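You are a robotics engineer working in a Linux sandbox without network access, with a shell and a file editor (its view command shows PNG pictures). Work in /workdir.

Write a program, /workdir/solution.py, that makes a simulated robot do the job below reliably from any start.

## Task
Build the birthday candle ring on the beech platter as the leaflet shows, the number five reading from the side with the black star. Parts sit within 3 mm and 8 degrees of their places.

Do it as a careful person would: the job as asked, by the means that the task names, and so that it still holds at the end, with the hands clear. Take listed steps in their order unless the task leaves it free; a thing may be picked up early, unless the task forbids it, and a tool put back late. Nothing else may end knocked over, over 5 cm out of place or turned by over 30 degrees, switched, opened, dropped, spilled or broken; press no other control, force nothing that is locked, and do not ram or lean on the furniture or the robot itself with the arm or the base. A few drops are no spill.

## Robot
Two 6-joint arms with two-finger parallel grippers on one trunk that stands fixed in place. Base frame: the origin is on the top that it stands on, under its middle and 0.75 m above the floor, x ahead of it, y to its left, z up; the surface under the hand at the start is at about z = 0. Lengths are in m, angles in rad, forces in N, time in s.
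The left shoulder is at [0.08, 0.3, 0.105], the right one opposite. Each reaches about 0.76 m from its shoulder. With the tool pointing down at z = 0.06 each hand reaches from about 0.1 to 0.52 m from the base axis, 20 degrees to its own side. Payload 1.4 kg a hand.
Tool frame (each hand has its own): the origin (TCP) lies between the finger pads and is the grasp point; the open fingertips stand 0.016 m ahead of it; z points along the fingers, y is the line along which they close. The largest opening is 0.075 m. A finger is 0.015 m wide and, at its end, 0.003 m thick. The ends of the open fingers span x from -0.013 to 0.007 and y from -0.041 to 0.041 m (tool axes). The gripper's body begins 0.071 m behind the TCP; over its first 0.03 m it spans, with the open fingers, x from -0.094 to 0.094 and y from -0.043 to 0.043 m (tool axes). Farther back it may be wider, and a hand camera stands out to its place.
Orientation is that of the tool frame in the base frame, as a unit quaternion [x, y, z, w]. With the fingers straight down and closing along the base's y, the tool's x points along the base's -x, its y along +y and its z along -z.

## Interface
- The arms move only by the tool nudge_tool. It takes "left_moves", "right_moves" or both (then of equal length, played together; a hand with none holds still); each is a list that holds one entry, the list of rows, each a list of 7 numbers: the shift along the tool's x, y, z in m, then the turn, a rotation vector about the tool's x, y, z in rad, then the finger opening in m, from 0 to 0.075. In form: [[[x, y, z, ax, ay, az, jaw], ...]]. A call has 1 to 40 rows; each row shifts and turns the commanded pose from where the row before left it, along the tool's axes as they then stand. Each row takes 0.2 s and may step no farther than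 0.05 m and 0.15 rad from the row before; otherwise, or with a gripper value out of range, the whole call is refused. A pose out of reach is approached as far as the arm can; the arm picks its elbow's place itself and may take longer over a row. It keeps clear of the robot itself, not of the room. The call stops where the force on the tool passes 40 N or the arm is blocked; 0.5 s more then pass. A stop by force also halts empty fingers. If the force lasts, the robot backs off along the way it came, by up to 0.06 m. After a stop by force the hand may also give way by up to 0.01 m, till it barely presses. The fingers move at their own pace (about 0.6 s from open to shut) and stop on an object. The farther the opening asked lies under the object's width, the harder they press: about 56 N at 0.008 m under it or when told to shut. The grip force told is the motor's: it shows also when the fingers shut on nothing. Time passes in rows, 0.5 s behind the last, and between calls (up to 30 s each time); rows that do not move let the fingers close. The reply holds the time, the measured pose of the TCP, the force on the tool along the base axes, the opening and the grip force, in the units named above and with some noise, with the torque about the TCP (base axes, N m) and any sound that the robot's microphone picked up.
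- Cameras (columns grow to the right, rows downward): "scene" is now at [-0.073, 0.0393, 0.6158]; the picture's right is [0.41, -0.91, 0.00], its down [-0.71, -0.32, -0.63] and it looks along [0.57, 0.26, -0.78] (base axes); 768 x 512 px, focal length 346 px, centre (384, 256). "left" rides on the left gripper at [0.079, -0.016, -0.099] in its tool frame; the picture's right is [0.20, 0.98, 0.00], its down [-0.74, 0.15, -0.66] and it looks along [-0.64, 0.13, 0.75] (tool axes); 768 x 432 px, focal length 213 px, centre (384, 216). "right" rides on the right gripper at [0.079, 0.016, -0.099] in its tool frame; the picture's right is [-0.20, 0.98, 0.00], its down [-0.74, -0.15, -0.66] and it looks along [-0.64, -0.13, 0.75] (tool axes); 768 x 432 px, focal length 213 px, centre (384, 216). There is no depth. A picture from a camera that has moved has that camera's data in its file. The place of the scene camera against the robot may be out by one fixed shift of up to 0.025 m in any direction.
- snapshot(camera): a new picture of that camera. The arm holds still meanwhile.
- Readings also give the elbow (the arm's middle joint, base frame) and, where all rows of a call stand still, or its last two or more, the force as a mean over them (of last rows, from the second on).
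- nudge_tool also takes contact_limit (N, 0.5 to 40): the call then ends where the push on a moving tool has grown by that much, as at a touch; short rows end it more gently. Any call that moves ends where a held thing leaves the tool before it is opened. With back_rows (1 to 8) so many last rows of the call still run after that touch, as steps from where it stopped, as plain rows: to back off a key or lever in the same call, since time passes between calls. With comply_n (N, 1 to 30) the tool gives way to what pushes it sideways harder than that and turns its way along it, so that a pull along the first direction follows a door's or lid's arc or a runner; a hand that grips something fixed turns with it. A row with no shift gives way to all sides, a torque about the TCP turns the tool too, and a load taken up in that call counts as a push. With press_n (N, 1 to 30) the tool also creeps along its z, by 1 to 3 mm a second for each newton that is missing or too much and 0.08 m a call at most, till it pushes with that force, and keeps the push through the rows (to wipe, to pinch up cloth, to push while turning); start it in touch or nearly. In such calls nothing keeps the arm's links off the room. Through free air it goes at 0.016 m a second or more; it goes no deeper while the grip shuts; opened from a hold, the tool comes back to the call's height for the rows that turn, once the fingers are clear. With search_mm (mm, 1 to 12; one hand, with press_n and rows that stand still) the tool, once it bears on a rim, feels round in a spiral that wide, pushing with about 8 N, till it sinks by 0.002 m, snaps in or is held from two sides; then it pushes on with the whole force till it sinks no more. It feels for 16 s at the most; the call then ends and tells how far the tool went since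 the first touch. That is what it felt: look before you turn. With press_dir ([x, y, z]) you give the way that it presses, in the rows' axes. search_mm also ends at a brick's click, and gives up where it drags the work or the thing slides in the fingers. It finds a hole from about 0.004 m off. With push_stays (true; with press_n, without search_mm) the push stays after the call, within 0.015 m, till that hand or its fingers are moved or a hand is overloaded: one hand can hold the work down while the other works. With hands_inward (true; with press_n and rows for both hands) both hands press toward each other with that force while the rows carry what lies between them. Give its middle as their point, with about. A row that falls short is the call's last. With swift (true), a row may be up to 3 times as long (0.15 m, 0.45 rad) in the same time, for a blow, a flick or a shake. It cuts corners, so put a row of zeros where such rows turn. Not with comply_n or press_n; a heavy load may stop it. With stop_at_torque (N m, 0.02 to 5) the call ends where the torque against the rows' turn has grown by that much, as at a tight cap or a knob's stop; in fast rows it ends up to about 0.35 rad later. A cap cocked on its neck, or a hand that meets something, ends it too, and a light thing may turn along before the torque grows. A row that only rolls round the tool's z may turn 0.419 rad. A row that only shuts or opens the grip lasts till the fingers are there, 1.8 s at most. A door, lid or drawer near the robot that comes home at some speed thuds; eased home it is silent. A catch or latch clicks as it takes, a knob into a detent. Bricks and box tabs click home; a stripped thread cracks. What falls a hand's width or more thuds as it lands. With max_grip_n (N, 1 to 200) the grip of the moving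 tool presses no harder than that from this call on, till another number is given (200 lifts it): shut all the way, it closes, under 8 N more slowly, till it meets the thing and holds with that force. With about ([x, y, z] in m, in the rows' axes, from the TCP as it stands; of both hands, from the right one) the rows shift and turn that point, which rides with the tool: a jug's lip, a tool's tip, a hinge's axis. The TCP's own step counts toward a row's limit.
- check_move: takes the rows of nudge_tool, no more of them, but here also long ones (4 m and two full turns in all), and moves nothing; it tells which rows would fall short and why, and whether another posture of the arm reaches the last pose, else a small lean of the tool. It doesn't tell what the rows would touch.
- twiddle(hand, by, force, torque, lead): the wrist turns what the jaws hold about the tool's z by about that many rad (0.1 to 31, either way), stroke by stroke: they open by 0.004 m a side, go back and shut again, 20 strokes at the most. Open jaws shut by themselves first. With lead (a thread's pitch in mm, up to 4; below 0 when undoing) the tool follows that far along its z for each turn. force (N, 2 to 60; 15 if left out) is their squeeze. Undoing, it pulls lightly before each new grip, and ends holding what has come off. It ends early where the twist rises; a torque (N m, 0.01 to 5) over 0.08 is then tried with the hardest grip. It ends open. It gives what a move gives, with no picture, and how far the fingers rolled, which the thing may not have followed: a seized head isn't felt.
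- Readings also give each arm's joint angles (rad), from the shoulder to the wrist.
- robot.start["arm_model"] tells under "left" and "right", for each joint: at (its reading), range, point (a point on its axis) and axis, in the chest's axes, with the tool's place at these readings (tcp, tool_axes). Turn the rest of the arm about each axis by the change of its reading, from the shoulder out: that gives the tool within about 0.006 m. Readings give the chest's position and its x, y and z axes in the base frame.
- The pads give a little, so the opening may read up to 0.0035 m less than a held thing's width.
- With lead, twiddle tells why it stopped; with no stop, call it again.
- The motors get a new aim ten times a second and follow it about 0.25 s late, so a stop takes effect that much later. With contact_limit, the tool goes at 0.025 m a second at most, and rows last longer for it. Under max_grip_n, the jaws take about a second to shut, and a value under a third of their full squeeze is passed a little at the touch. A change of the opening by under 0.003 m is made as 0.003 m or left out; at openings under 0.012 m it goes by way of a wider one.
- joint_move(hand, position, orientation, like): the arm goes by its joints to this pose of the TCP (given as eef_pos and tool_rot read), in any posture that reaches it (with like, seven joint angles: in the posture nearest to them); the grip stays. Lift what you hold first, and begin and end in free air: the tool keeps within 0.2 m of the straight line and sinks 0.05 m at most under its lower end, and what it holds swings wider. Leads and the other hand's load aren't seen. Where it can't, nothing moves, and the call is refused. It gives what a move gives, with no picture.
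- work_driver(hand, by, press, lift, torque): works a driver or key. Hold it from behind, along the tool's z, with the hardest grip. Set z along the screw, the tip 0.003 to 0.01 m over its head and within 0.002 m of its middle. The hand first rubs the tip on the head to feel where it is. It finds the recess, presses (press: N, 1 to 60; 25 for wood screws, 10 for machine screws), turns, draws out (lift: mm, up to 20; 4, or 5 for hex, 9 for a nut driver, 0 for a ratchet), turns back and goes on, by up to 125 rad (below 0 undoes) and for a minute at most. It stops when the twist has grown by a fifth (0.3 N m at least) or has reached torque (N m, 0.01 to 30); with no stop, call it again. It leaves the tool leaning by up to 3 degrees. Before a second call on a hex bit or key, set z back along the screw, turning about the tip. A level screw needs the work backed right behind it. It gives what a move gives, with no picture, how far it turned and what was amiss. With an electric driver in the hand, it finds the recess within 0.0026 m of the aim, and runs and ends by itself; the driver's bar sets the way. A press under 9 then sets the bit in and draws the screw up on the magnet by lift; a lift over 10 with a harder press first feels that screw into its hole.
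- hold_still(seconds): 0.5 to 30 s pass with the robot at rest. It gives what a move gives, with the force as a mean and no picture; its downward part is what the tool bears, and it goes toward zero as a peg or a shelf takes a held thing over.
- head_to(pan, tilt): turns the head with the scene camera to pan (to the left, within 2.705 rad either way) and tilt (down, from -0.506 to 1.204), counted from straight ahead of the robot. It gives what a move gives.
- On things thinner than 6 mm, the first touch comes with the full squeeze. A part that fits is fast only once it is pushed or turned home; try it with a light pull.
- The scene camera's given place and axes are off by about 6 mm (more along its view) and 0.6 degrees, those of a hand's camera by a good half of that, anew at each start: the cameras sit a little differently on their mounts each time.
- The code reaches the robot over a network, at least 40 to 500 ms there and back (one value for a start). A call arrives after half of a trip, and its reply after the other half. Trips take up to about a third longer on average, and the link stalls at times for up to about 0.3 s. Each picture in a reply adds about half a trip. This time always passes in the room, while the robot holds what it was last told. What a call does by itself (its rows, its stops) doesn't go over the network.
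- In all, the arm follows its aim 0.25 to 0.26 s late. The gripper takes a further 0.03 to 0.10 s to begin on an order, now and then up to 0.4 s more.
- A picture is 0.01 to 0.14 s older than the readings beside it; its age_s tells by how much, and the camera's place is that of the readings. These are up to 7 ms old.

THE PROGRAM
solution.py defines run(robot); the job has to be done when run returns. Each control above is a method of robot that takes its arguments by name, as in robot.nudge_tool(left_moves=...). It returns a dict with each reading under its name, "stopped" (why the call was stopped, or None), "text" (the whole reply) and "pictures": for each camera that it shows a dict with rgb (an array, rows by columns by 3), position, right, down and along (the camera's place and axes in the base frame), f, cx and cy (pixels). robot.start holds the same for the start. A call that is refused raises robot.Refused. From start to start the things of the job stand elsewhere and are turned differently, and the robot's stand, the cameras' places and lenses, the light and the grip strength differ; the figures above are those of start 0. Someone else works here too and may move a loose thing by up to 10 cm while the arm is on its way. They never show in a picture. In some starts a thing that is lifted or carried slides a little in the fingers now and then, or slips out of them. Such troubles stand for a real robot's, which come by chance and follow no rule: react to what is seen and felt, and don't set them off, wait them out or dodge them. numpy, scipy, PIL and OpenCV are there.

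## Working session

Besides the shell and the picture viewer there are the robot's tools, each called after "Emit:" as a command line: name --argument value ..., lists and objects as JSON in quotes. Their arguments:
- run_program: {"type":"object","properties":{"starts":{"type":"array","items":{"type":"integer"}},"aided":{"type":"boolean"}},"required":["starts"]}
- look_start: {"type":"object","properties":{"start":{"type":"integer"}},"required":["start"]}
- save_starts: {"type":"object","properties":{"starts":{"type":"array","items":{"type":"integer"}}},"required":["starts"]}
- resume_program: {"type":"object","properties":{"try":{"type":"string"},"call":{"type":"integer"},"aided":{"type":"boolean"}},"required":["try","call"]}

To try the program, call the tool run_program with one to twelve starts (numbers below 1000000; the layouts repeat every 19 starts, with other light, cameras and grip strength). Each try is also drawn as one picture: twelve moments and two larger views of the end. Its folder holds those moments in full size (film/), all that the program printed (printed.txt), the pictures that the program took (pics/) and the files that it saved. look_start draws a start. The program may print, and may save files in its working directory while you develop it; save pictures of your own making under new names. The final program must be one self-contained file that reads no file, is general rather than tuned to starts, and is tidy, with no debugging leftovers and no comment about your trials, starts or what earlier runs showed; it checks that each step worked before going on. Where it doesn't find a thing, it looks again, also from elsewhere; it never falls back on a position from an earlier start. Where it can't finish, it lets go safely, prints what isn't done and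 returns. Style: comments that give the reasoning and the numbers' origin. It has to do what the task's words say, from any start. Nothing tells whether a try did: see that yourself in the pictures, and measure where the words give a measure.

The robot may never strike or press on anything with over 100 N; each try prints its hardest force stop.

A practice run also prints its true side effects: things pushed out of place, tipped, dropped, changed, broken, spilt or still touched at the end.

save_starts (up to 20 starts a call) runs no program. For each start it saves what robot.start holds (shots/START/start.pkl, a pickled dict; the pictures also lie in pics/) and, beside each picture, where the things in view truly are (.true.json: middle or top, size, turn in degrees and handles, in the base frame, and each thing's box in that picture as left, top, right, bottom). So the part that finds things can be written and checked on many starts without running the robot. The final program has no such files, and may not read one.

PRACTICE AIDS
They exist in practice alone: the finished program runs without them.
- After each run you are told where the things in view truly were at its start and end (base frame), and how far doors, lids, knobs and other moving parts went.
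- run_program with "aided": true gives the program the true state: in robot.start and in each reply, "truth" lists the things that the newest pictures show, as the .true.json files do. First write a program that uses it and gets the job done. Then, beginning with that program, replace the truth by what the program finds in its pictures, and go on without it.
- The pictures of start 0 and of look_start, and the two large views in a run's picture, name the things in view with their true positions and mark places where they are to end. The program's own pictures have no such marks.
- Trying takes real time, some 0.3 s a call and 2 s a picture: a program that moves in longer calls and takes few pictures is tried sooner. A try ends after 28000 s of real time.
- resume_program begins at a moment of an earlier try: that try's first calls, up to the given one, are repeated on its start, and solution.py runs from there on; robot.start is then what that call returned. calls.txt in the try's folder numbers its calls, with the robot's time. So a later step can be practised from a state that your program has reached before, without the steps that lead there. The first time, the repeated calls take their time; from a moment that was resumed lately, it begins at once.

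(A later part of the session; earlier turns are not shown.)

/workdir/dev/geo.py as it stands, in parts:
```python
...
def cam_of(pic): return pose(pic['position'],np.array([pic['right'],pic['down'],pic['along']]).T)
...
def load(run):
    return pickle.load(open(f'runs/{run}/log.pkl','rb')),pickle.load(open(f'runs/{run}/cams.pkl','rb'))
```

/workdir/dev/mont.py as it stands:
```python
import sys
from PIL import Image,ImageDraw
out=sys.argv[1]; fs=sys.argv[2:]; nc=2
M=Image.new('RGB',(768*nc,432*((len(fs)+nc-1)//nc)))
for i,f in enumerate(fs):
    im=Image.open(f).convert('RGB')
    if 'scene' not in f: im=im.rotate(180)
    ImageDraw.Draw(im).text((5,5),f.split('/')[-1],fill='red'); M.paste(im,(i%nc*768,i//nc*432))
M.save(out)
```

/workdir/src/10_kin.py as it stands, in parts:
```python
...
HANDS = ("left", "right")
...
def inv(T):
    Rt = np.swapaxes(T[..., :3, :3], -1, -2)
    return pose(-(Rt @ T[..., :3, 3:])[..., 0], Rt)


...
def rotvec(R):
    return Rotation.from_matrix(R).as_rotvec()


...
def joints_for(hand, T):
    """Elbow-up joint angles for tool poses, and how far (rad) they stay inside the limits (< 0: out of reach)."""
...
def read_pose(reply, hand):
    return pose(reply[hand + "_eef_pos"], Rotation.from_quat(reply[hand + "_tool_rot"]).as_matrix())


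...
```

```bash
cd /workdir; cat runs/007_start2/out.txt | cut -c1-330; echo; grep -E "^(go|fix|jm|push|cl|press)" runs/007_start12/out.txt | cut -c1-200
```

```text
go t 1.6 err [ 0.1 -1.1  0.5] [-0.1  0.1  0.1] vs cmd [ 0.1 -1.1  0.5] [-0.1  0.1  0.1] [4.9, 0.1, 1.1] None None
still t 2.6 err [-0.5 -1.5  0.4] [-0.2  0.1 -0. ] vs cmd [-0.5 -1.5  0.4] [-0.2  0.1 -0. ] [2.8, 0.8, 1.9] [3.31, 0.7, 1.06] None
fix t 3.5 err [-0.4  0.2  0.3] [-0.1  0.1 -0. ] vs cmd [-0.9 -1.3  0.7] [-0.1  0.1 -0. ] [0.9, -0.8, -1.0] None None
fix t 4.3 err [-0.4  0.3  0.3] [-0.1  0.1 -0. ] vs cmd [-1.3 -1.   1. ] [-0.1  0.1 -0. ] [0.7, -0.3, 0.9] None None
fix t 5.1 err [ 0.2 -0.1 -0.1] [-0.1 -0.1 -0. ] vs cmd [-1.1 -1.1  0.9] [-0.1 -0.1 -0. ] [0.1, -0.3, 2.1] None None
fix t 5.9 err [ 0.1 -0.1 -0.1] [-0.1 -0.1 -0. ] vs cmd [-1.  -1.2  0.8] [-0.1 -0.1 -0. ] [1.3, 0.2, 1.2] None None
fix t 6.7 err [ 0.1 -0.1 -0.2] [-0.1 -0.1 -0. ] vs cmd [-0.9 -1.3  0.6] [-0.1 -0.1 -0. ] [1.4, 0.3, 1.1] None None
down3 t 7.6 err [ 1.3 -0.2  0.4] [-0.1 -0.1 -0.1] vs cmd [ 0.3 -1.4  1.2] [-0.1 -0.1 -0.1] [0.1, 0.5, 2.3] None None
down3 t 8.4 err [0.9 0.7 0.6] [-0.1 -0.1 -0. ] vs cmd [-0.1 -0.5  1.4] [-0.1 -0.1 -0. ] [-0.8, -1.3, 2.0] None None
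down3 t 9.2 err [0.9 0.4 0. ] [-0.1 -0.1 -0.1] vs cmd [-0.1 -0.8  0.8] [-0.1 -0.1 -0.1] [0.9, 0.0, 1.7] None None
down3 t 10.0 err [ 0.5  1.  -0.6] [-0.1 -0.1 -0. ] vs cmd [-0.5 -0.2  0.2] [-0.1 -0.1 -0. ] [-0.3, -0.8, 1.3] None None
down3 t 10.8 err [ 0.9  0.5 -0.6] [-0.1  0.  -0.1] vs cmd [-0.1 -0.7  0.2] [-0.1  0.  -0.1] [-0.9, 0.2, 1.1] None None
down3 t 11.7 err [0.9 0.7 0.1] [-0.1  0.  -0.1] vs cmd [-0.1 -0.5  0.9] [-0.1  0.  -0.1] [0.4, -0.7, 1.8] None None
side[0.001, 0, 0] t 12.5 err [-0.6  0.9 -0.7] [-0.2  0.1 -0. ] vs cmd [-1.6 -0.3  0.1] [-0.2  0.1 -0. ] [-2.8, -1.0, -1.0] None None
side[0.001, 0, 0] t 13.3 err [-0.8  0.6 -0.8] [-0.2  0.2 -0.1] vs cmd [-1.8 -0.6 -0. ] [-0.2  0.2 -0.1] [-2.6, 0.4, -1.9] None None
side[-0.001, 0, 0] t 14.1 err [ 0.2  0.6 -0.7] [-0.2  0.2 -0.3] vs cmd [-0.8 -0.6  0.1] [-0.2  0.2 -0.3] [-0.3, -0.2, 1.5] None None
side[-0.001, 0, 0] t 15.0 err [ 0.2  0.7 -0.7] [-0.2  0.2 -0.1] vs cmd [-0.8 -0.5  0.1] [-0.2  0.2 -0.1] [3.8, 0.0, 0.6] None None
side[0, 0.001, 0] t 15.8 err [ 0.2  0.2 -0.7] [-0.2  0.2 -0. ] vs cmd [-0.8 -1.   0.1] [-0.2  0.2 -0. ] [2.6, -0.7, 1.2] None None
side[0, 0.001, 0] t 16.6 err [ 0.2  0.2 -0.7] [-0.1  0.  -0. ] vs cmd [-0.8 -1.   0.1] [-0.1  0.  -0. ] [2.6, -1.1, 1.4] None None
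side[0, -0.001, 0] t 17.4 err [ 0.4  0.9 -0.4] [-0.1 -0.1 -0.2] vs cmd [-0.6 -0.3  0.4] [-0.1 -0.1 -0.2] [1.3, 1.4, 0.5] None None
side[0, -0.001, 0] t 18.2 err [ 0.2  1.7 -0.1] [-0.1  0.  -0.3] vs cmd [-0.8  0.5  0.7] [-0.1  0.  -0.3] [-0.5, 2.0, -0.9] None None
jm 19.1 [ 0.3  0.2 -0.2] [-0.1  0.  -0.4]
go t 21.3 err [-1.7  0.6 -0.1] [-0.2  0.2 -0.5] vs cmd [-1.7  0.6 -0.1] [-0.2  0.2 -0.5] [-2.0, -0.8, -0.8] None None
still t 22.3 err [-1.4  0.7 -0.1] [-0.2  0.3 -0.4] vs cmd [-1.4  0.7 -0.1] [-0.2  0.3 -0.4] [-0.9, -0.8, 0.0] [-2.0, -0.68, -0.58] None
fix t 23.1 err [-0.1  0.1  0. ] [-0.1  0.2 -0.4] vs cmd [-1.5  0.8 -0.1] [-0.1  0.2 -0.4] [-4.7, -0.2, -1.5] None None
fix t 23.9 err [-0.1  0.1  0. ] [-0.1  0.2 -0.4] vs cmd [-1.6  0.9 -0.1] [-0.1  0.2 -0.4] [-4.5, -0.9, -0.7] None None
fix t 24.8 err [ 0.  -0.6  0.5] [-0.1  0.2 -0.2] vs cmd [-1.6  0.3  0.4] [-0.1  0.2 -0.2] [-2.2, -0.8, -0.4] None None
fix t 25.6 err [ 0.9 -0.3  0.3] [-0.1  0.1 -0.2] vs cmd [-0.7 -0.   0.7] [-0.1  0.1 -0.2] [-4.3, -0.6, -1.5] None None
fix t 26.4 err [ 0.1  0.  -0.7] [-0.2  0.2 -0.1] vs cmd [-0.6 -0.   0. ] [-0.2  0.2 -0.1] [2.6, 1.1, 1.8] None None
down3 t 27.2 err [-0.4 -0.6 -0.4] [-0.1  0.2 -0.2] vs cmd [-1.1 -0.6  0.3] [-0.1  0.2 -0.2] [3.2, 0.5, 1.6] None None
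down3 t 28.1 err [-0.1 -0.8  0.1] [-0.1  0.1 -0.2] vs cmd [-0.8 -0.8  0.8] [-0.1  0.1 -0.2] [1.7, 1.6, 1.0] None None
down3 t 28.9 err [ 0.3 -0.7  0.6] [-0.1 -0.  -0.2] vs cmd [-0.4 -0.7  1.3] [-0.1 -0.  -0.2] [-0.6, 1.2, 1.3] None None
down3 t 29.7 err [0.3 0.1 0.5] [-0.1 -0.  -0.1] vs cmd [-0.4  0.1  1.2] [-0.1 -0.  -0.1] [-0.3, 1.0, 1.8] None None
down3 t 30.5 err [0.4 0.5 0.3] [-0.1 -0.  -0.1] vs cmd [-0.3  0.5  1. ] [-0.1 -0.  -0.1] [0.1, -0.3, 1.4] None None
down3 t 31.4 err [0.7 0.5 0.3] [-0.1  0.1 -0.1] vs cmd [0.  0.5 1. ] [-0.1  0.1 -0.1] [0.4, 0.2, 1.6] None None
side[0.001, 0, 0] t 32.2 err [-0.3  0.3 -0.2] [-0.1  0.1 -0.1] vs cmd [-1.   0.3  0.5] [-0.1  0.1 -0.1] [-1.3, -0.1, 0.8] None None
side[0.001, 0, 0] t 33.0 err [-1.   0.4 -1.1] [-0.2  0.3 -0.1] vs cmd [-1.7  0.4 -0.4] [-0.2  0.3 -0.1] [-3.5, -1.0, -0.3] None None
side[-0.001, 0, 0] t 33.8 err [ 0.  0. -1.] [-0.1  0.2 -0.2] vs cmd [-0.7 -0.  -0.3] [-0.1  0.2 -0.2] [0.5, 0.0, 0.7] None None
side[-0.001, 0, 0] t 34.6 err [ 0.   0.2 -1.9] [-0.2  0.3 -0.1] vs cmd [-0.7  0.2 -1.2] [-0.2  0.3 -0.1] [3.8, 0.8, 0.4] None None
side[0, 0.001, 0] t 35.5 err [ 0.  -0.2 -1.5] [-0.2  0.3 -0. ] vs cmd [-0.7 -0.2 -0.8] [-0.2  0.3 -0. ] [2.7, 0.4, -0.2] None None
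side[0, 0.001, 0] t 36.3 err [ 0.4 -0.7 -1.1] [-0.2  0.2  0.1] vs cmd [-0.3 -0.7 -0.4] [-0.2  0.2  0.1] [-1.9, -1.9, -1.6] None None
side[0, -0.001, 0] t 37.1 err [-0.1 -0.2 -1.9] [-0.2  0.3 -0. ] vs cmd [-0.8 -0.2 -1.2] [-0.2  0.3 -0. ] [-0.4, 0.3, -0.9] None None
side[0, -0.001, 0] t 37.9 err [ 0.2  0.5 -1.8] [-0.2  0.2 -0.1] vs cmd [-0.5  0.5 -1.1] [-0.2  0.2 -0.1] [-1.2, -0.2, -1.0] None None
jm 38.7 [ 0.3  0.  -0.9] [-0.1  0.1 -0.1]
go t 41.2 err [ 0.1  1.8 -0.6] [ 0.4  0.  -0.3] vs cmd [ 0.1  1.8 -0.6] [ 0.4  0.  -0.3] [-1.2, -1.6, -1.4] None None
still t 42.2 err [-0.1  1.8 -0.5] [ 0.4  0.  -0.3] vs cmd [-0.1  1.8 -0.5] [ 0.4  0.  -0.3] [0.8, -0.2, -0.7] [0.63, 0.3, -1.04] None
fix t 43.0 err [0.6 0.3 0.3] [ 0.4 -0.1 -0.3] vs cmd [ 0.5  2.1 -0.2] [ 0.4 -0.1 -0.3] [2.5, 2.2, 0.1] None None
fix t 43.8 err [0.6 0.2 0.3] [ 0.4 -0.1 -0.3] vs cmd [1.1 2.3 0.1] [ 0.4 -0.1 -0.3] [1.3, 2.3, 0.9] None None
fix t 44.6 err [-0.5 -0.6 -0.2] [ 0.4  0.  -0.3] vs cmd [ 0.6  1.7 -0.1] [ 0.4  0.  -0.3] [2.1, 2.1, 1.6] None None
fix t 45.5 err [-0.5 -0.4  0.3] [ 0.4  0.  -0.2] vs cmd [0.1 1.3 0.2] [ 0.4  0.  -0.2] [-0.5, -1.8, -2.6] None None
fix t 46.3 err [-0.4 -0.2  0.2] [ 0.4  0.  -0.2] vs cmd [-0.3  1.1  0.4] [ 0.4  0.  -0.2] [-2.7, -0.9, -0.2] None None
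down3 t 47.1 err [-1.  -0.6  1. ] [ 0.2  0.1 -0.2] vs cmd [-0.9  0.7  1.2] [ 0.2  0.1 -0.2] [0.0, 0.2, 1.3] None None
down3 t 47.9 err [-1.  -0.6  0.9] [ 0.3  0.1 -0.2] vs cmd [-0.9  0.7  1.1] [ 0.3  0.1 -0.2] [-0.1, 1.0, 1.8] None None
down3 t 48.8 err [-1.5 -1.1  1.1] [ 0.2  0.1 -0.2] vs cmd [-1.4  0.2  1.3] [ 0.2  0.1 -0.2] [1.4, 1.3, 1.5] None None
down3 t 49.6 err [-0.6 -1.6  0.4] [ 0.3  0.1 -0.2] vs cmd [-0.5 -0.3  0.6] [ 0.3  0.1 -0.2] [-1.1, 0.7, 1.6] None None
down3 t 50.4 err [-1.3 -2.   0.7] [ 0.2  0.1 -0.2] vs cmd [-1.2 -0.7  0.9] [ 0.2  0.1 -0.2] [0.3, 1.0, 2.3] None None
down3 t 51.2 err [-1.  -0.8  1.1] [ 0.2  0.1 -0.1] vs cmd [-0.9  0.5  1.3] [ 0.2  0.1 -0.1] [-0.1, 0.4, 1.7] None None
side[0.001, 0, 0] t 52.0 err [-2.2 -1.3  0.6] [ 0.3  0.1 -0.2] vs cmd [-2.1  0.   0.8] [ 0.3  0.1 -0.2] [-2.4, -1.9, -0.7] None None
side[0.001, 0, 0] t 52.9 err [-2.  -0.9  0.2] [ 0.3  0.1 -0.2] vs cmd [-1.9  0.4  0.4] [ 0.3  0.1 -0.2] [-3.3, -2.7, -2.3] None None
side[-0.001, 0, 0] t 53.7 err [-1.1 -0.9  0.2] [ 0.3  0.1 -0.2] vs cmd [-1.   0.4  0.4] [ 0.3  0.1 -0.2] [1.3, 1.6, 1.1] None None
side[-0.001, 0, 0] t 54.5 err [-0.8 -1.1  0. ] [ 0.3  0.1 -0.2] vs cmd [-0.7  0.2  0.2] [ 0.3  0.1 -0.2] [3.0, 1.7, 1.5] None None
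side[0, 0.001, 0] t 55.3 err [-1.3 -1.4  0. ] [0.3 0.1 0. ] vs cmd [-1.2 -0.1  0.2] [0.3 0.1 0. ] [1.3, 2.0, 0.7] None None
side[0, 0.001, 0] t 56.1 err [-1.6 -1.6 -0.2] [0.2 0.1 0. ] vs cmd [-1.5 -0.3  0. ] [0.2 0.1 0. ] [-2.8, -3.2, -2.1] None None
side[0, -0.001, 0] t 57.0 err [-1.5 -0.5 -0.1] [0.2 0.1 0. ] vs cmd [-1.4  0.8  0.1] [0.2 0.1 0. ] [-2.2, -2.4, -1.5] None None
side[0, -0.001, 0] t 57.8 err [-1.4 -0.1 -0.1] [0.2 0.1 0. ] vs cmd [-1.3  1.2  0.1] [0.2 0.1 0. ] [2.3, 2.0, 0.2] None None
jm 58.6 [-1.1 -0.3 -0.1] [0.2 0.1 0. ]
time_s: 58.6
left_eef_pos: [0.2539, 0.4257, 0.0919]
left_tool_rot: [-0.643, 0.766, 0.002, 0.0]
left_contact_force: [-1.0, -0.8, -1.0]
left_torque: [0.03, 0.05, -0.03]
left_finger_gap: 0.0752
left_gripper_force: 0.0
left_joint angles: [-0.695, -0.024, 0.0, 1.981, 1.185, 1.576, 0.702]
left_elbow: [0.07, 0.309, 0.3689]
right_eef_pos: [0.3991, -0.2975, 0.1314]
right_tool_rot: [0.005, 1.0, 0.003, 0.003]
right_contact_force: [-0.5, -0.3, -1.0]
right_torque: [-0.04, 0.0, -0.03]
right_finger_gap: 0.0752
right_gripper_force: 0.1
right_joint angles: [0.003, 0.435, 0.0, 1.269, 1.433, 1.567, 0.014]
right_elbow: [0.1911, -0.2999, 0.3451]
chest position: [-0.0001, 0.0001, 0.105]
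chest axes: [[1.0, 0.0, 0.0], [0.0, 1.0, 0.0], [0.0, 0.0, 1.0]]
head pan, tilt: [0.545, 0.991]
go t 62.2 err [-0.3 -0.3  0.1] [0.  0.3 0.3] vs cmd [-0.3 -0.3  0.1] [0.  0.3 0.3] [-2.2, -0.2, 0.0] [-2.1, -1.02, -0.29] None
push3 t 63.0 err [-1.2 -0.1  0.7] [0.  0.3 0.3] vs cmd [-1.2 -0.1  0.7] [0.  0.3 0.3] [0.9, 0.5, 2.0] None None
push3 t 63.9 err [-0.7 -0.1  0.5] [0.  0.2 0.3] vs cmd [-0.7 -0.1  0.5] [0.  0.2 0.3] [0.2, 0.3, 1.2] None None
push3 t 64.7 err [-0.6 -0.3  1.2] [0.  0.2 0.3] vs cmd [-0.6 -0.3  1.2] [0.  0.2 0.3] [-0.1, -0.4, 1.1] None None
push3 t 65.5 err [0.2 0.  0.3] [0.  0.2 0.2] vs cmd [0.2 0.  0.3] [0.  0.2 0.2] [-0.9, 1.5, 1.8] None None
push3 t 66.3 err [-0.2 -0.1  0.6] [0.  0.3 0.2] vs cmd [-0.2 -0.1  0.6] [0.  0.3 0.2] [-2.7, -2.0, -0.1] None None
push3 t 67.2 err [0.  0.2 1. ] [0.  0.3 0.2] vs cmd [0.  0.2 1. ] [0.  0.3 0.2] [-0.8, 0.5, 2.2] None None
push3 t 68.0 err [-0.5  0.7  0.9] [0.  0.3 0.3] vs cmd [-0.5  0.7  0.9] [0.  0.3 0.3] [0.3, 0.2, 2.8] None None
push3 t 68.8 err [-0.5  0.3  3.4] [0.  0.2 0.2] vs cmd [-0.5  0.3  3.4] [0.  0.2 0.2] [4.1, 0.8, 13.1] None None
push3 t 69.6 err [-0.7 -0.2  6. ] [0.1 0.1 0.2] vs cmd [-0.7 -0.2  6. ] [0.1 0.1 0.2] [2.9, 1.4, 20.0] None None
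push3 t 70.4 err [-2.6 -0.9  7.5] [-0.1  0.5  0.2] vs cmd [-2.6 -0.9  7.5] [-0.1  0.5  0.2] [3.5, 0.4, 24.9] None None
push3 t 71.3 err [-3.3 -1.1  8.1] [0.  0.8 0.1] vs cmd [-3.3 -1.1  8.1] [0.  0.8 0.1] [3.5, 1.8, 29.8] None None
push3 t 72.1 err [-3.8 -0.6 10.6] [0.1 0.8 0.2] vs cmd [-3.8 -0.6 10.6] [0.1 0.8 0.2] [1.7, -0.3, 36.7] None None
push3 t 73.0 err [-4.2 -1.  18.2] [0.2 0.7 0.3] vs cmd [-4.2 -1.  18.2] [0.2 0.7 0.3] [0.9, -0.3, 17.1] None stopped in row 1 (left hand): the force on the tool passed its limit at 46 N (the readings are from after the stop); the commanded pose is now the measured one
time_s: 73.0
left_eef_pos: [0.2658, 0.395, 0.0442]
left_tool_rot: [-0.003, 1.0, 0.002, -0.006]
left_contact_force: [0.9, -0.3, 17.1]
left_torque: [-0.02, -0.02, 0.0]
left_finger_gap: 0.0004
left_gripper_force: 2.9
left_joint angles: [-0.36, 0.047, 0.0, 2.108, 0.998, 1.58, -0.353]
left_elbow: [0.0899, 0.3111, 0.3691]
right_eef_pos: [0.3992, -0.2975, 0.1314]
right_tool_rot: [0.005, 1.0, 0.003, 0.003]
right_contact_force: [-0.2, 0.6, -1.7]
right_torque: [0.02, -0.01, 0.05]
right_finger_gap: 0.0752
right_gripper_force: 0.1
right_joint angles: [0.003, 0.435, 0.0, 1.269, 1.433, 1.567, 0.014]
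right_elbow: [0.1911, -0.2999, 0.3451]
left joints allow a turn about the tool's z of: [1.745, -2.618]
chest position: [-0.0001, 0.0001, 0.105]
chest axes: [[1.0, 0.0, 0.0002], [0.0, 1.0, 0.0002], [-0.0002, -0.0002, 1.0]]
head pan, tilt: [0.545, 0.991]
stops so far: 1, the hardest at 46 N
stopped in row 1 (left hand): the force on the tool passed its limit at 46 N (the readings are from after the stop); the commanded pose is now the measured one
up t 74.1 err [-3.7 -1.3 12.1] [0.1 1.  0.3] vs cmd [-3.7 -1.3 12.1] [0.1 1.  0.3] [-1.6, -0.9, -2.9] None None
cl3 t 77.0 err [-4.2 -1.  17.1] [0.1 0.9 0.2] vs cmd [-4.2 -1.  17.1] [0.1 0.9 0.2] [-0.3, -0.5, 1.8] None stopped in row 10 (left hand): the force on the tool changed by as much as was asked; the commanded pose now lies on the row's line, as far along as the tool got
time_s: 77.0
left_eef_pos: [0.2658, 0.395, 0.0451]
left_tool_rot: [-0.002, 1.0, 0.001, -0.008]
left_contact_force: [-0.3, -0.5, 1.8]
left_torque: [-0.03, -0.03, 0.02]
left_finger_gap: 0.0
left_gripper_force: 0.1
left_joint angles: [-0.36, 0.049, 0.0, 2.101, 1.005, 1.578, -0.354]
left_elbow: [0.0911, 0.3121, 0.369]
right_eef_pos: [0.3991, -0.2975, 0.1314]
right_tool_rot: [0.005, 1.0, 0.003, 0.003]
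right_contact_force: [0.2, -0.9, -0.3]
right_torque: [0.01, -0.02, 0.03]
right_finger_gap: 0.0752
right_gripper_force: 0.0
right_joint angles: [0.003, 0.435, 0.0, 1.269, 1.433, 1.567, 0.014]
right_elbow: [0.1911, -0.2999, 0.3451]
left joints allow a turn about the tool's z of: [1.745, -2.618]
chest position: [-0.0001, 0.0001, 0.105]
chest axes: [[1.0, 0.0, 0.0], [0.0, 1.0, 0.0], [0.0, 0.0, 1.0]]
head pan, tilt: [0.545, 0.991]
stops so far: 1, the hardest at 46 N
stopped in row 10 (left hand): the force on the tool changed by as much as was asked; the commanded pose now lies on the row's line, as far along as the tool got
still t 77.8 err [0. 0. 0.] [0. 0. 0.] vs cmd [0. 0. 0.] [0. 0. 0.] [0.0, 0.4, 1.6] [0.41, -0.07, 1.87] None
up t 78.6 err [-1.2  0.  -1.9] [0.  0.1 0.1] vs cmd [-1.2  0.  -1.9] [0.  0.1 0.1] [2.9, 0.3, -0.8] None None
cl8 t 80.7 err [-0.1  0.5 20.1] [ 0.  -0.   0.1] vs cmd [-0.1  0.5 20.1] [ 0.  -0.   0.1] [-0.6, -1.3, 1.9] None stopped in row 7 (left hand): the force on the tool changed by as much as was asked; the commanded pose now lies on the row's line, as far along as the tool got
time_s: 80.7
left_eef_pos: [0.2657, 0.3955, 0.0452]
left_tool_rot: [-0.003, 1.0, 0.001, -0.008]
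left_contact_force: [-0.6, -1.3, 1.9]
left_torque: [0.05, -0.06, 0.03]
left_finger_gap: 0.0
left_gripper_force: 0.1
left_joint angles: [-0.361, 0.049, 0.0, 2.101, 1.005, 1.578, -0.356]
left_elbow: [0.091, 0.3122, 0.369]
right_eef_pos: [0.3991, -0.2975, 0.1314]
right_tool_rot: [0.005, 1.0, 0.003, 0.003]
right_contact_force: [0.5, -0.7, 0.1]
right_torque: [0.02, -0.02, 0.0]
right_finger_gap: 0.0752
right_gripper_force: 0.1
right_joint angles: [0.003, 0.435, 0.0, 1.269, 1.433, 1.567, 0.014]
right_elbow: [0.1911, -0.2999, 0.3451]
left joints allow a turn about the tool's z of: [1.745, -2.618]
chest position: [-0.0001, 0.0001, 0.105]
chest axes: [[1.0, 0.0, 0.0], [0.0, 1.0, 0.0], [0.0, 0.0, 1.0]]
head pan, tilt: [0.545, 0.991]
stops so far: 1, the hardest at 46 N
stopped in row 7 (left hand): the force on the tool changed by as much as was asked; the commanded pose now lies on the row's line, as far along as the tool got
still t 81.5 err [0. 0. 0.] [0. 0. 0.] vs cmd [0. 0. 0.] [0. 0. 0.] [1.2, 0.0, 1.2] [-0.7, -0.62, 0.92] None
up t 82.3 err [ 0.7 -0.3 -1.7] [-0.   0.1 -0.1] vs cmd [ 0.7 -0.3 -1.7] [-0.   0.1 -0.1] [-2.8, -0.2, -2.5] None None
near t 84.0 err [0.6 0.1 0.1] [-0.   0.  -0.1] vs cmd [0.6 0.1 0.1] [-0.   0.  -0.1] [0.9, 0.2, 1.8] None None
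press5 t 86.6 err [ 0.4  0.4 -2.4] [-0.   0.1  0. ] vs cmd [ 0.4  0.4 -2.4] [-0.   0.1  0. ] [-0.5, -0.5, 7.2] [-0.93, -0.7, 6.5] None
time_s: 86.6
left_eef_pos: [0.2661, 0.3959, 0.0448]
left_tool_rot: [-0.003, 1.0, 0.001, -0.009]
left_contact_force: [-0.5, -0.5, 7.2]
left_mean force: [-0.93, -0.7, 6.5]
left_torque: [-0.03, -0.1, 0.03]
left_finger_gap: 0.0
left_gripper_force: 0.0
left_joint angles: [-0.361, 0.052, 0.0, 2.1, 1.005, 1.578, -0.356]
left_elbow: [0.092, 0.312, 0.3691]
right_eef_pos: [0.3991, -0.2975, 0.1314]
right_tool_rot: [0.005, 1.0, 0.003, 0.003]
right_contact_force: [-0.3, -0.2, 1.0]
right_mean force: [-0.26, -0.09, -0.07]
right_torque: [-0.01, 0.01, 0.02]
right_finger_gap: 0.0752
right_gripper_force: 0.0
right_joint angles: [0.003, 0.435, 0.0, 1.269, 1.433, 1.567, 0.014]
right_elbow: [0.1911, -0.2999, 0.3451]
left joints allow a turn about the tool's z of: [1.745, -2.618]
chest position: [-0.0001, 0.0001, 0.105]
chest axes: [[1.0, 0.0, 0.0001], [0.0, 1.0, 0.0001], [-0.0001, -0.0001, 1.0]]
head pan, tilt: [0.545, 0.991]
stops so far: 1, the hardest at 46 N
still t 87.4 err [ 0.4  0.4 -2.4] [-0.   0.1  0. ] vs cmd [ 0.4  0.4 -2.4] [-0.   0.1  0. ] [-1.6, -1.2, 6.8] [-0.68, -0.84, 6.75] None
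press15 t 90.0 err [ 0.2  0.2 -2.8] [-0.   0.1  0. ] vs cmd [ 0.2  0.2 -2.8] [-0.   0.1  0. ] [3.4, 0.7, 14.7] [2.92, 0.9, 15.44] None
time_s: 90.0
left_eef_pos: [0.2659, 0.3957, 0.0444]
left_tool_rot: [-0.003, 1.0, 0.001, -0.009]
left_contact_force: [3.4, 0.7, 14.7]
left_mean force: [2.92, 0.9, 15.44]
left_torque: [-0.1, -0.02, -0.02]
left_finger_gap: 0.0
left_gripper_force: 0.2
left_joint angles: [-0.361, 0.052, 0.0, 2.101, 1.004, 1.58, -0.356]
left_elbow: [0.092, 0.312, 0.3691]
right_eef_pos: [0.3991, -0.2975, 0.1314]
right_tool_rot: [0.005, 1.0, 0.003, 0.003]
right_contact_force: [-0.3, -0.8, -0.1]
right_mean force: [-0.08, 0.05, 0.1]
right_torque: [0.01, 0.03, 0.04]
right_finger_gap: 0.0752
right_gripper_force: 0.1
right_joint angles: [0.003, 0.435, 0.0, 1.269, 1.433, 1.567, 0.014]
right_elbow: [0.1911, -0.2999, 0.3451]
left joints allow a turn about the tool's z of: [1.745, -2.618]
chest position: [-0.0001, 0.0001, 0.105]
chest axes: [[1.0, 0.0, 0.0001], [0.0, 1.0, 0.0002], [-0.0001, -0.0002, 1.0]]
head pan, tilt: [0.545, 0.991]
stops so far: 1, the hardest at 46 N
still t 90.9 err [ 0.2  0.2 -2.8] [-0.   0.2  0. ] vs cmd [ 0.2  0.2 -2.8] [-0.   0.2  0. ] [4.8, 1.2, 14.3] [3.28, 1.17, 14.79] None
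press25 t 93.5 err [-1.7 -1.1 -4.6] [-0.1  0.5 -0.2] vs cmd [-1.7 -1.1 -4.6] [-0.1  0.5 -0.2] [3.6, 0.6, 23.8] [3.25, 0.9, 24.11] None
time_s: 93.5
left_eef_pos: [0.264, 0.3944, 0.0426]
left_tool_rot: [-0.001, 1.0, 0.0, -0.012]
left_contact_force: [3.6, 0.6, 23.8]
left_mean force: [3.25, 0.9, 24.11]
left_torque: [-0.08, -0.09, -0.01]
left_finger_gap: 0.0
left_gripper_force: 0.1
left_joint angles: [-0.358, 0.052, 0.0, 2.11, 1.002, 1.58, -0.356]
left_elbow: [0.092, 0.312, 0.3691]
right_eef_pos: [0.3991, -0.2975, 0.1314]
right_tool_rot: [0.005, 1.0, 0.003, 0.003]
right_contact_force: [-0.2, -0.7, 0.5]
right_mean force: [-0.02, 0.09, 0.28]
right_torque: [-0.05, 0.01, -0.01]
right_finger_gap: 0.0752
right_gripper_force: 0.0
right_joint angles: [0.003, 0.435, 0.0, 1.269, 1.433, 1.567, 0.014]
right_elbow: [0.1911, -0.2999, 0.3451]
left joints allow a turn about the tool's z of: [1.745, -2.618]
chest position: [-0.0001, 0.0001, 0.105]
chest axes: [[1.0, 0.0, 0.0002], [0.0, 1.0, 0.0003], [-0.0002, -0.0003, 1.0]]
head pan, tilt: [0.545, 0.991]
stops so far: 1, the hardest at 46 N
still t 94.3 err [-1.7 -1.1 -4.7] [-0.1  0.5 -0.2] vs cmd [-1.7 -1.1 -4.7] [-0.1  0.5 -0.2] [3.0, 0.4, 24.0] [3.44, 0.68, 25.23] None
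up t 95.1 err [  0.1   0.4 -12. ] [ 0.1  0.1 -0. ] vs cmd [  0.1   0.4 -12. ] [ 0.1  0.1 -0. ] [0.8, -0.5, -1.7] None None

go t 1.7 err [ 0.7 -1.  -0.7] [-0.1  0.   0.5] vs cmd [ 0.7 -1.  -0.7] [-0.1  0.   0.5] [4.6, 0.2, 0.0] None None
fix t 4.1 err [0.2 0.1 0. ] [-0.1 -0.1  0.3] vs cmd [ 0.7 -1.1 -0.7] [-0.1 -0.1  0.3] [1.9, -0.8, 1.0] None None
fix t 5.1 err [ 0.2  0.2 -0.1] [-0.1 -0.1  0.3] vs cmd [ 0.9 -0.9 -0.8] [-0.1 -0.1  0.3] [2.8, -0.1, 1.2] None None
fix t 6.2 err [-0.2  0.2  0.2] [-0.1  0.   0.2] vs cmd [ 0.7 -0.7 -0.6] [-0.1  0.   0.2] [0.7, -0.7, -1.8] None None
fix t 7.2 err [-0.1  0.3  0.2] [-0.1  0.   0.2] vs cmd [ 0.6 -0.4 -0.4] [-0.1  0.   0.2] [0.9, -0.6, -2.2] None None
fix t 8.3 err [-0.1  0.3  0.3] [-0.1  0.   0.2] vs cmd [ 0.5 -0.1 -0.1] [-0.1  0.   0.2] [0.0, -0.2, -1.2] None None
jm 24.3 [-1.2  0.6  0.5] [-0.2  0.2 -0. ]
go t 26.9 err [ 0.  -0.4  0.4] [-0.1 -0.  -0.6] vs cmd [ 0.  -0.4  0.4] [-0.1 -0.  -0.6] [-6.5, -2.2, -1.6] None None
fix t 29.2 err [-0.6 -0.1 -0.8] [-0.1  0.1 -0.5] vs cmd [ 0.3  0.1 -0.2] [-0.1  0.1 -0.5] [2.8, 0.3, 0.6] None None
fix t 30.3 err [ 0.3 -0.1 -0.1] [-0.1  0.1 -0.5] vs cmd [ 0.6 -0.  -0.3] [-0.1  0.1 -0.5] [-2.0, -1.7, -1.7] None None
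fix t 31.4 err [0.1 0.4 0.1] [-0.1 -0.  -0.5] vs cmd [ 0.7  0.4 -0.2] [-0.1 -0.  -0.5] [0.3, -1.4, -1.5] None None
fix t 32.4 err [-0.8 -0.1 -0.5] [-0.1  0.2 -0.5] vs cmd [-0.1  0.3 -0.7] [-0.1  0.2 -0.5] [2.7, 1.3, 0.1] None None
fix t 33.5 err [0.  0.1 0. ] [-0.1 -0.  -0.4] vs cmd [-0.1  0.4 -0.7] [-0.1 -0.  -0.4] [-2.1, -1.5, -1.9] None None
jm 49.4 [-0.8 -0.4  0. ] [-0.2  0.3 -0.4]
go t 52.1 err [-0.8  1.9  0.6] [ 0.2  0.1 -0.4] vs cmd [-0.8  1.9  0.6] [ 0.2  0.1 -0.4] [3.2, 3.0, 1.6] None None
fix t 54.5 err [-0.2  0.   0.2] [ 0.1  0.1 -0.3] vs cmd [-1.   1.8  0.9] [ 0.1  0.1 -0.3] [2.4, 3.5, 1.7] None None
fix t 55.5 err [ 0.1 -0.6 -0.6] [ 0.1  0.1 -0.3] vs cmd [-0.9  1.2  0.3] [ 0.1  0.1 -0.3] [1.2, 1.2, 1.7] None None
fix t 56.6 err [ 0.6 -0.1  0.2] [ 0.1  0.1 -0.2] vs cmd [-0.3  1.1  0.5] [ 0.1  0.1 -0.2] [-2.4, -1.4, -1.6] None None
fix t 57.7 err [0.4 0.2 0.2] [ 0.2 -0.  -0.2] vs cmd [0.1 1.3 0.7] [ 0.2 -0.  -0.2] [0.1, -1.1, 0.2] None None
fix t 58.7 err [-0.9 -0.6 -1. ] [ 0.   0.2 -0.2] vs cmd [-0.8  0.7 -0.3] [ 0.   0.2 -0.2] [3.0, 2.6, 1.8] None None
jm 74.7 [-0.1 -0.2  0.1] [ 0.1 -0.1  0. ]
go t 78.5 err [-0.3  0.2 -0.4] [0.  0.  0.3] vs cmd [-0.3  0.2 -0.4] [0.  0.  0.3] [-2.9, -0.2, -0.8] [-0.68, 0.25, 0.0] None
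push3 t 79.6 err [-0.6 -0.1  0.5] [0.  0.  0.3] vs cmd [-0.6 -0.1  0.5] [0.  0.  0.3] [0.0, 0.1, 0.7] None None
push3 t 80.7 err [-1.  -0.2  0.8] [0.  0.  0.3] vs cmd [-1.  -0.2  0.8] [0.  0.  0.3] [-0.3, 0.5, 1.5] None None
push3 t 81.8 err [-0.8  0.   0.7] [0.  0.  0.3] vs cmd [-0.8  0.   0.7] [0.  0.  0.3] [0.8, 0.7, 1.8] None None
push3 t 82.8 err [-0.4  0.   0.8] [0.  0.  0.3] vs cmd [-0.4  0.   0.8] [0.  0.  0.3] [-0.1, 0.8, 2.1] None None
push3 t 83.8 err [0.4 0.6 0.8] [0.  0.  0.3] vs cmd [0.4 0.6 0.8] [0.  0.  0.3] [-0.7, 1.0, 0.5] None None
push3 t 84.9 err [0.  0.2 1. ] [0.  0.  0.3] vs cmd [0.  0.2 1. ] [0.  0.  0.3] [0.4, 0.2, 2.6] None None
push3 t 86.0 err [-0.4  0.1  0.9] [0.  0.  0.3] vs cmd [-0.4  0.1  0.9] [0.  0.  0.3] [0.2, -0.1, 1.8] None None
push3 t 87.0 err [-0.5  0.1  3.4] [0.  0.  0.3] vs cmd [-0.5  0.1  3.4] [0.  0.  0.3] [5.1, 0.3, 11.5] None None
push3 t 88.1 err [-0.7  0.3  5.7] [ 0.2 -0.1  0.3] vs cmd [-0.7  0.3  5.7] [ 0.2 -0.1  0.3] [3.2, 0.8, 18.3] None None
push3 t 89.2 err [-2.4  0.2  7.4] [0.3 0.2 0.3] vs cmd [-2.4  0.2  7.4] [0.3 0.2 0.3] [1.6, -0.5, 22.9] None None
push3 t 90.2 err [-3.3 -0.1  8.2] [0.2 0.6 0.3] vs cmd [-3.3 -0.1  8.2] [0.2 0.6 0.3] [3.3, -0.7, 28.1] None None
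push3 t 91.3 err [-4.  0. 10.] [0.2 0.7 0.3] vs cmd [-4.  0. 10.] [0.2 0.7 0.3] [1.7, -1.3, 33.7] None None
push3 t 92.6 err [-2.7  0.3 17.7] [0.5 0.2 0.3] vs cmd [-2.7  0.3 17.7] [0.5 0.2 0.3] [1.3, -0.7, 17.8] None stopped in row 1 (left hand): the force on the tool passed its limit at 44 N (the readings 
cl3 t 95.2 err [-4.4 -0.1 50.7] [0.2 0.9 0.5] vs cmd [-4.4 -0.1 50.7] [0.2 0.9 0.5] [-0.1, 0.1, -2.3] None stopped in row 2 (left hand): the force on the tool changed by as much as was asked; the comm
cl8 t 100.2 err [ 0.7 -0.1  0.6] [-0.   0.  -0.1] vs cmd [ 0.7 -0.1  0.6] [-0.   0.  -0.1] [-4.1, -1.7, -0.8] None None
press5 t 107.0 err [  0.7   0.8 -15.4] [ 0.1 -0.1 -0. ] vs cmd [  0.7   0.8 -15.4] [ 0.1 -0.1 -0. ] [-0.8, -1.0, 1.7] [-0.03, -0.28, 2.1] None
press15 t 110.9 err [  0.6   1.2 -17.7] [ 0.1 -0.3  0.1] vs cmd [  0.6   1.2 -17.7] [ 0.1 -0.3  0.1] [2.6, 0.3, 18.0] [2.36, 0.0, 15.87] None
press25 t 114.8 err [ -1.5   0.4 -19.5] [-0.   0.2  0. ] vs cmd [ -1.5   0.4 -19.5] [-0.   0.2  0. ] [3.9, -0.8, 26.4] [2.41, -0.91, 24.39] None
```

```bash
cd /workdir
cat > dev/chk.py <<'E'
exec(open('/workdir/dev/geo.py').read())
for s in range(19):
    d=pickle.load(open(f'shots/{s}/start.pkl','rb')); o=[]
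    for h in HANDS:
        T=read_pose(d,h); q=joints_for(h,T)[0]; ja=np.array(d[h+'_joint angles']); M=inv(T)@cam_of(d['pictures'][h])
        o+=[T[:3,3].round(2),(q-ja[[0,1,3,4,5,6]])[1:4]*1e3,M[:3,3]*1e3,rotvec(M[:3,:3]).round(3)*100]
    print(s,*o,d['chest position'])
E
python3 dev/chk.py; python3 dev/mont.py v/a.png $(ls runs/006_start7/pics/*scene.png | sed -n '2,5p') $(ls runs/006_start7/pics/*right.png | tail -7 | head -4)
```

```text
0 [0.4  0.3  0.11] [ 0.48 -0.73  0.82] [ 79.27 -16.38 -99.97] [-60.  -48.8 130.3] [ 0.4  -0.3   0.13] [-1.33 -0.55 -1.56] [ 79.51  16.91 -98.72] [-51.4 -63.1 168.9] [0.0001, -0.0001, 0.105]
1 [0.4  0.3  0.13] [ 0.29 -0.14  1.41] [  79.3   -16.42 -100.06] [-60.1 -48.7 130.3] [ 0.4  -0.3   0.13] [ 0.65 -1.13  2.04] [ 79.47  16.6  -98.83] [-51.5 -63.3 168.9] [-0.0001, 0.0, 0.1048]
2 [0.4  0.3  0.13] [-1.46  2.38 -1.36] [  78.96  -16.49 -100.26] [-59.8 -48.7 130.4] [ 0.4  -0.3   0.13] [-1.51  0.16 -0.09] [ 78.77  16.   -98.41] [-51.4 -63.3 168.9] [-0.0001, 0.0001, 0.105]
3 [0.4  0.3  0.13] [-0.82  1.45 -1.08] [  78.66  -16.49 -100.26] [-60.1 -48.5 130.3] [ 0.4  -0.3   0.13] [ 1.15 -0.35 -0.25] [ 78.73  16.36 -98.5 ] [-51.6 -63.1 168.7] [0.0001, -0.0, 0.1052]
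4 [0.4  0.3  0.11] [-1.16  0.85 -1.15] [ 78.67 -16.48 -99.7 ] [-60.  -48.8 130.4] [ 0.4  -0.3   0.13] [ 0.26  0.48 -0.2 ] [ 78.81  16.62 -98.67] [-51.4 -63.3 168.8] [0.0001, -0.0001, 0.1051]
5 [0.4  0.3  0.12] [-0.68  0.74 -1.49] [ 79.17 -16.18 -99.97] [-60.  -48.8 130.4] [ 0.4  -0.3   0.13] [-2.34  1.82 -0.93] [ 79.38  16.57 -98.54] [-51.5 -63.1 169. ] [0.0, -0.0, 0.1049]
6 [0.4  0.3  0.13] [ 1.36 -2.76  1.96] [ 79.53 -16.54 -99.8 ] [-60.1 -48.7 130.3] [ 0.4  -0.3   0.13] [-1.07 -1.08  0.72] [ 79.36  16.48 -98.38] [-51.4 -63.3 169. ] [0.0001, -0.0002, 0.1052]
7 [0.4  0.3  0.12] [ 1.89 -1.49  0.16] [ 79.07 -16.78 -99.94] [-60.  -48.9 130.5] [ 0.4  -0.3   0.13] [ 0.52 -0.45 -0.5 ] [ 79.4   16.12 -98.54] [-51.3 -63.4 169.1] [0.0001, -0.0001, 0.105]
8 [0.4  0.3  0.12] [ 1.11 -0.21  1.66] [ 79.27 -16.28 -99.97] [-59.9 -48.9 130.4] [ 0.4  -0.3   0.13] [-1.14  0.42 -0.71] [ 79.27  16.28 -98.61] [-51.5 -63.2 168.9] [-0.0, 0.0, 0.105]
9 [0.4  0.3  0.11] [ 2.31 -2.61  1.85] [ 79.27 -16.68 -99.84] [-60.1 -48.6 130.2] [ 0.4  -0.3   0.13] [-1.42  0.36 -2.37] [ 78.4   16.22 -98.55] [-51.4 -63.1 168.7] [-0.0001, 0.0, 0.105]
10 [0.4  0.3  0.12] [ 2.23 -1.04  0.38] [  79.2   -16.43 -100.06] [-60.1 -48.9 130.5] [ 0.4  -0.3   0.13] [ 0.88 -1.14  0.83] [ 79.21  16.62 -98.77] [-51.6 -63.4 169. ] [-0.0002, 0.0001, 0.1051]
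11 [0.4  0.3  0.13] [ 0.66 -1.33  1.23] [ 79.27 -16.59 -99.77] [-60.1 -49.  130.4] [ 0.4  -0.3   0.13] [-1.59  1.07 -0.91] [ 79.1   16.02 -98.81] [-51.4 -63.3 168.9] [-0.0, -0.0, 0.1049]
12 [0.4  0.3  0.13] [-1.55  1.74 -0.63] [ 78.5  -16.43 -99.95] [-60.  -48.8 130.5] [ 0.4  -0.3   0.13] [-1.13 -0.16 -1.15] [ 78.7   16.02 -98.74] [-51.5 -63.2 169. ] [-0.0001, -0.0, 0.1052]
13 [0.4  0.3  0.13] [-1.11  1.27 -1.61] [ 78.67 -16.38 -99.88] [-59.8 -48.5 130.3] [ 0.4  -0.3   0.13] [-0.72  2.24 -0.95] [ 78.57  16.38 -98.65] [-51.3 -63.1 169. ] [-0.0001, -0.0001, 0.1051]
14 [0.4  0.3  0.13] [-0.02  0.89 -0.31] [ 78.96 -16.08 -99.96] [-60.  -48.7 130.5] [ 0.4  -0.3   0.13] [-0.27 -0.68  0.52] [ 78.79  16.72 -98.32] [-51.6 -63.3 168.9] [-0.0, -0.0, 0.1049]
15 [0.4  0.3  0.12] [ 0.56 -0.53 -1.47] [  79.4   -16.42 -100.04] [-60.  -48.7 130.5] [ 0.4  -0.3   0.13] [-1.51 -0.99 -0.93] [ 79.38  16.87 -98.37] [-51.4 -63.3 169. ] [0.0001, -0.0, 0.105]
16 [0.4  0.3  0.13] [-0.32  1.64 -1.77] [  79.1   -16.43 -100.22] [-59.9 -48.7 130.6] [ 0.4  -0.3   0.13] [-0.03 -2.89  1.5 ] [ 79.37  16.   -98.73] [-51.4 -63.2 169.1] [-0.0001, -0.0001, 0.1049]
17 [0.4  0.3  0.12] [-1.61  0.14 -0.97] [ 78.8  -16.42 -99.84] [-60.  -48.5 130.4] [ 0.4  -0.3   0.13] [-3.26  3.54 -1.71] [ 78.88  15.88 -98.77] [-51.4 -63.  168.8] [-0.0002, -0.0001, 0.105]
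18 [0.4  0.3  0.14] [-0.72  0.5  -1.21] [  78.87  -16.58 -100.09] [-59.8 -48.7 130.4] [ 0.4  -0.3   0.13] [-0.12  0.18 -1.46] [ 78.98  16.22 -98.62] [-51.2 -63.2 169. ] [0.0001, -0.0, 0.1051]
```

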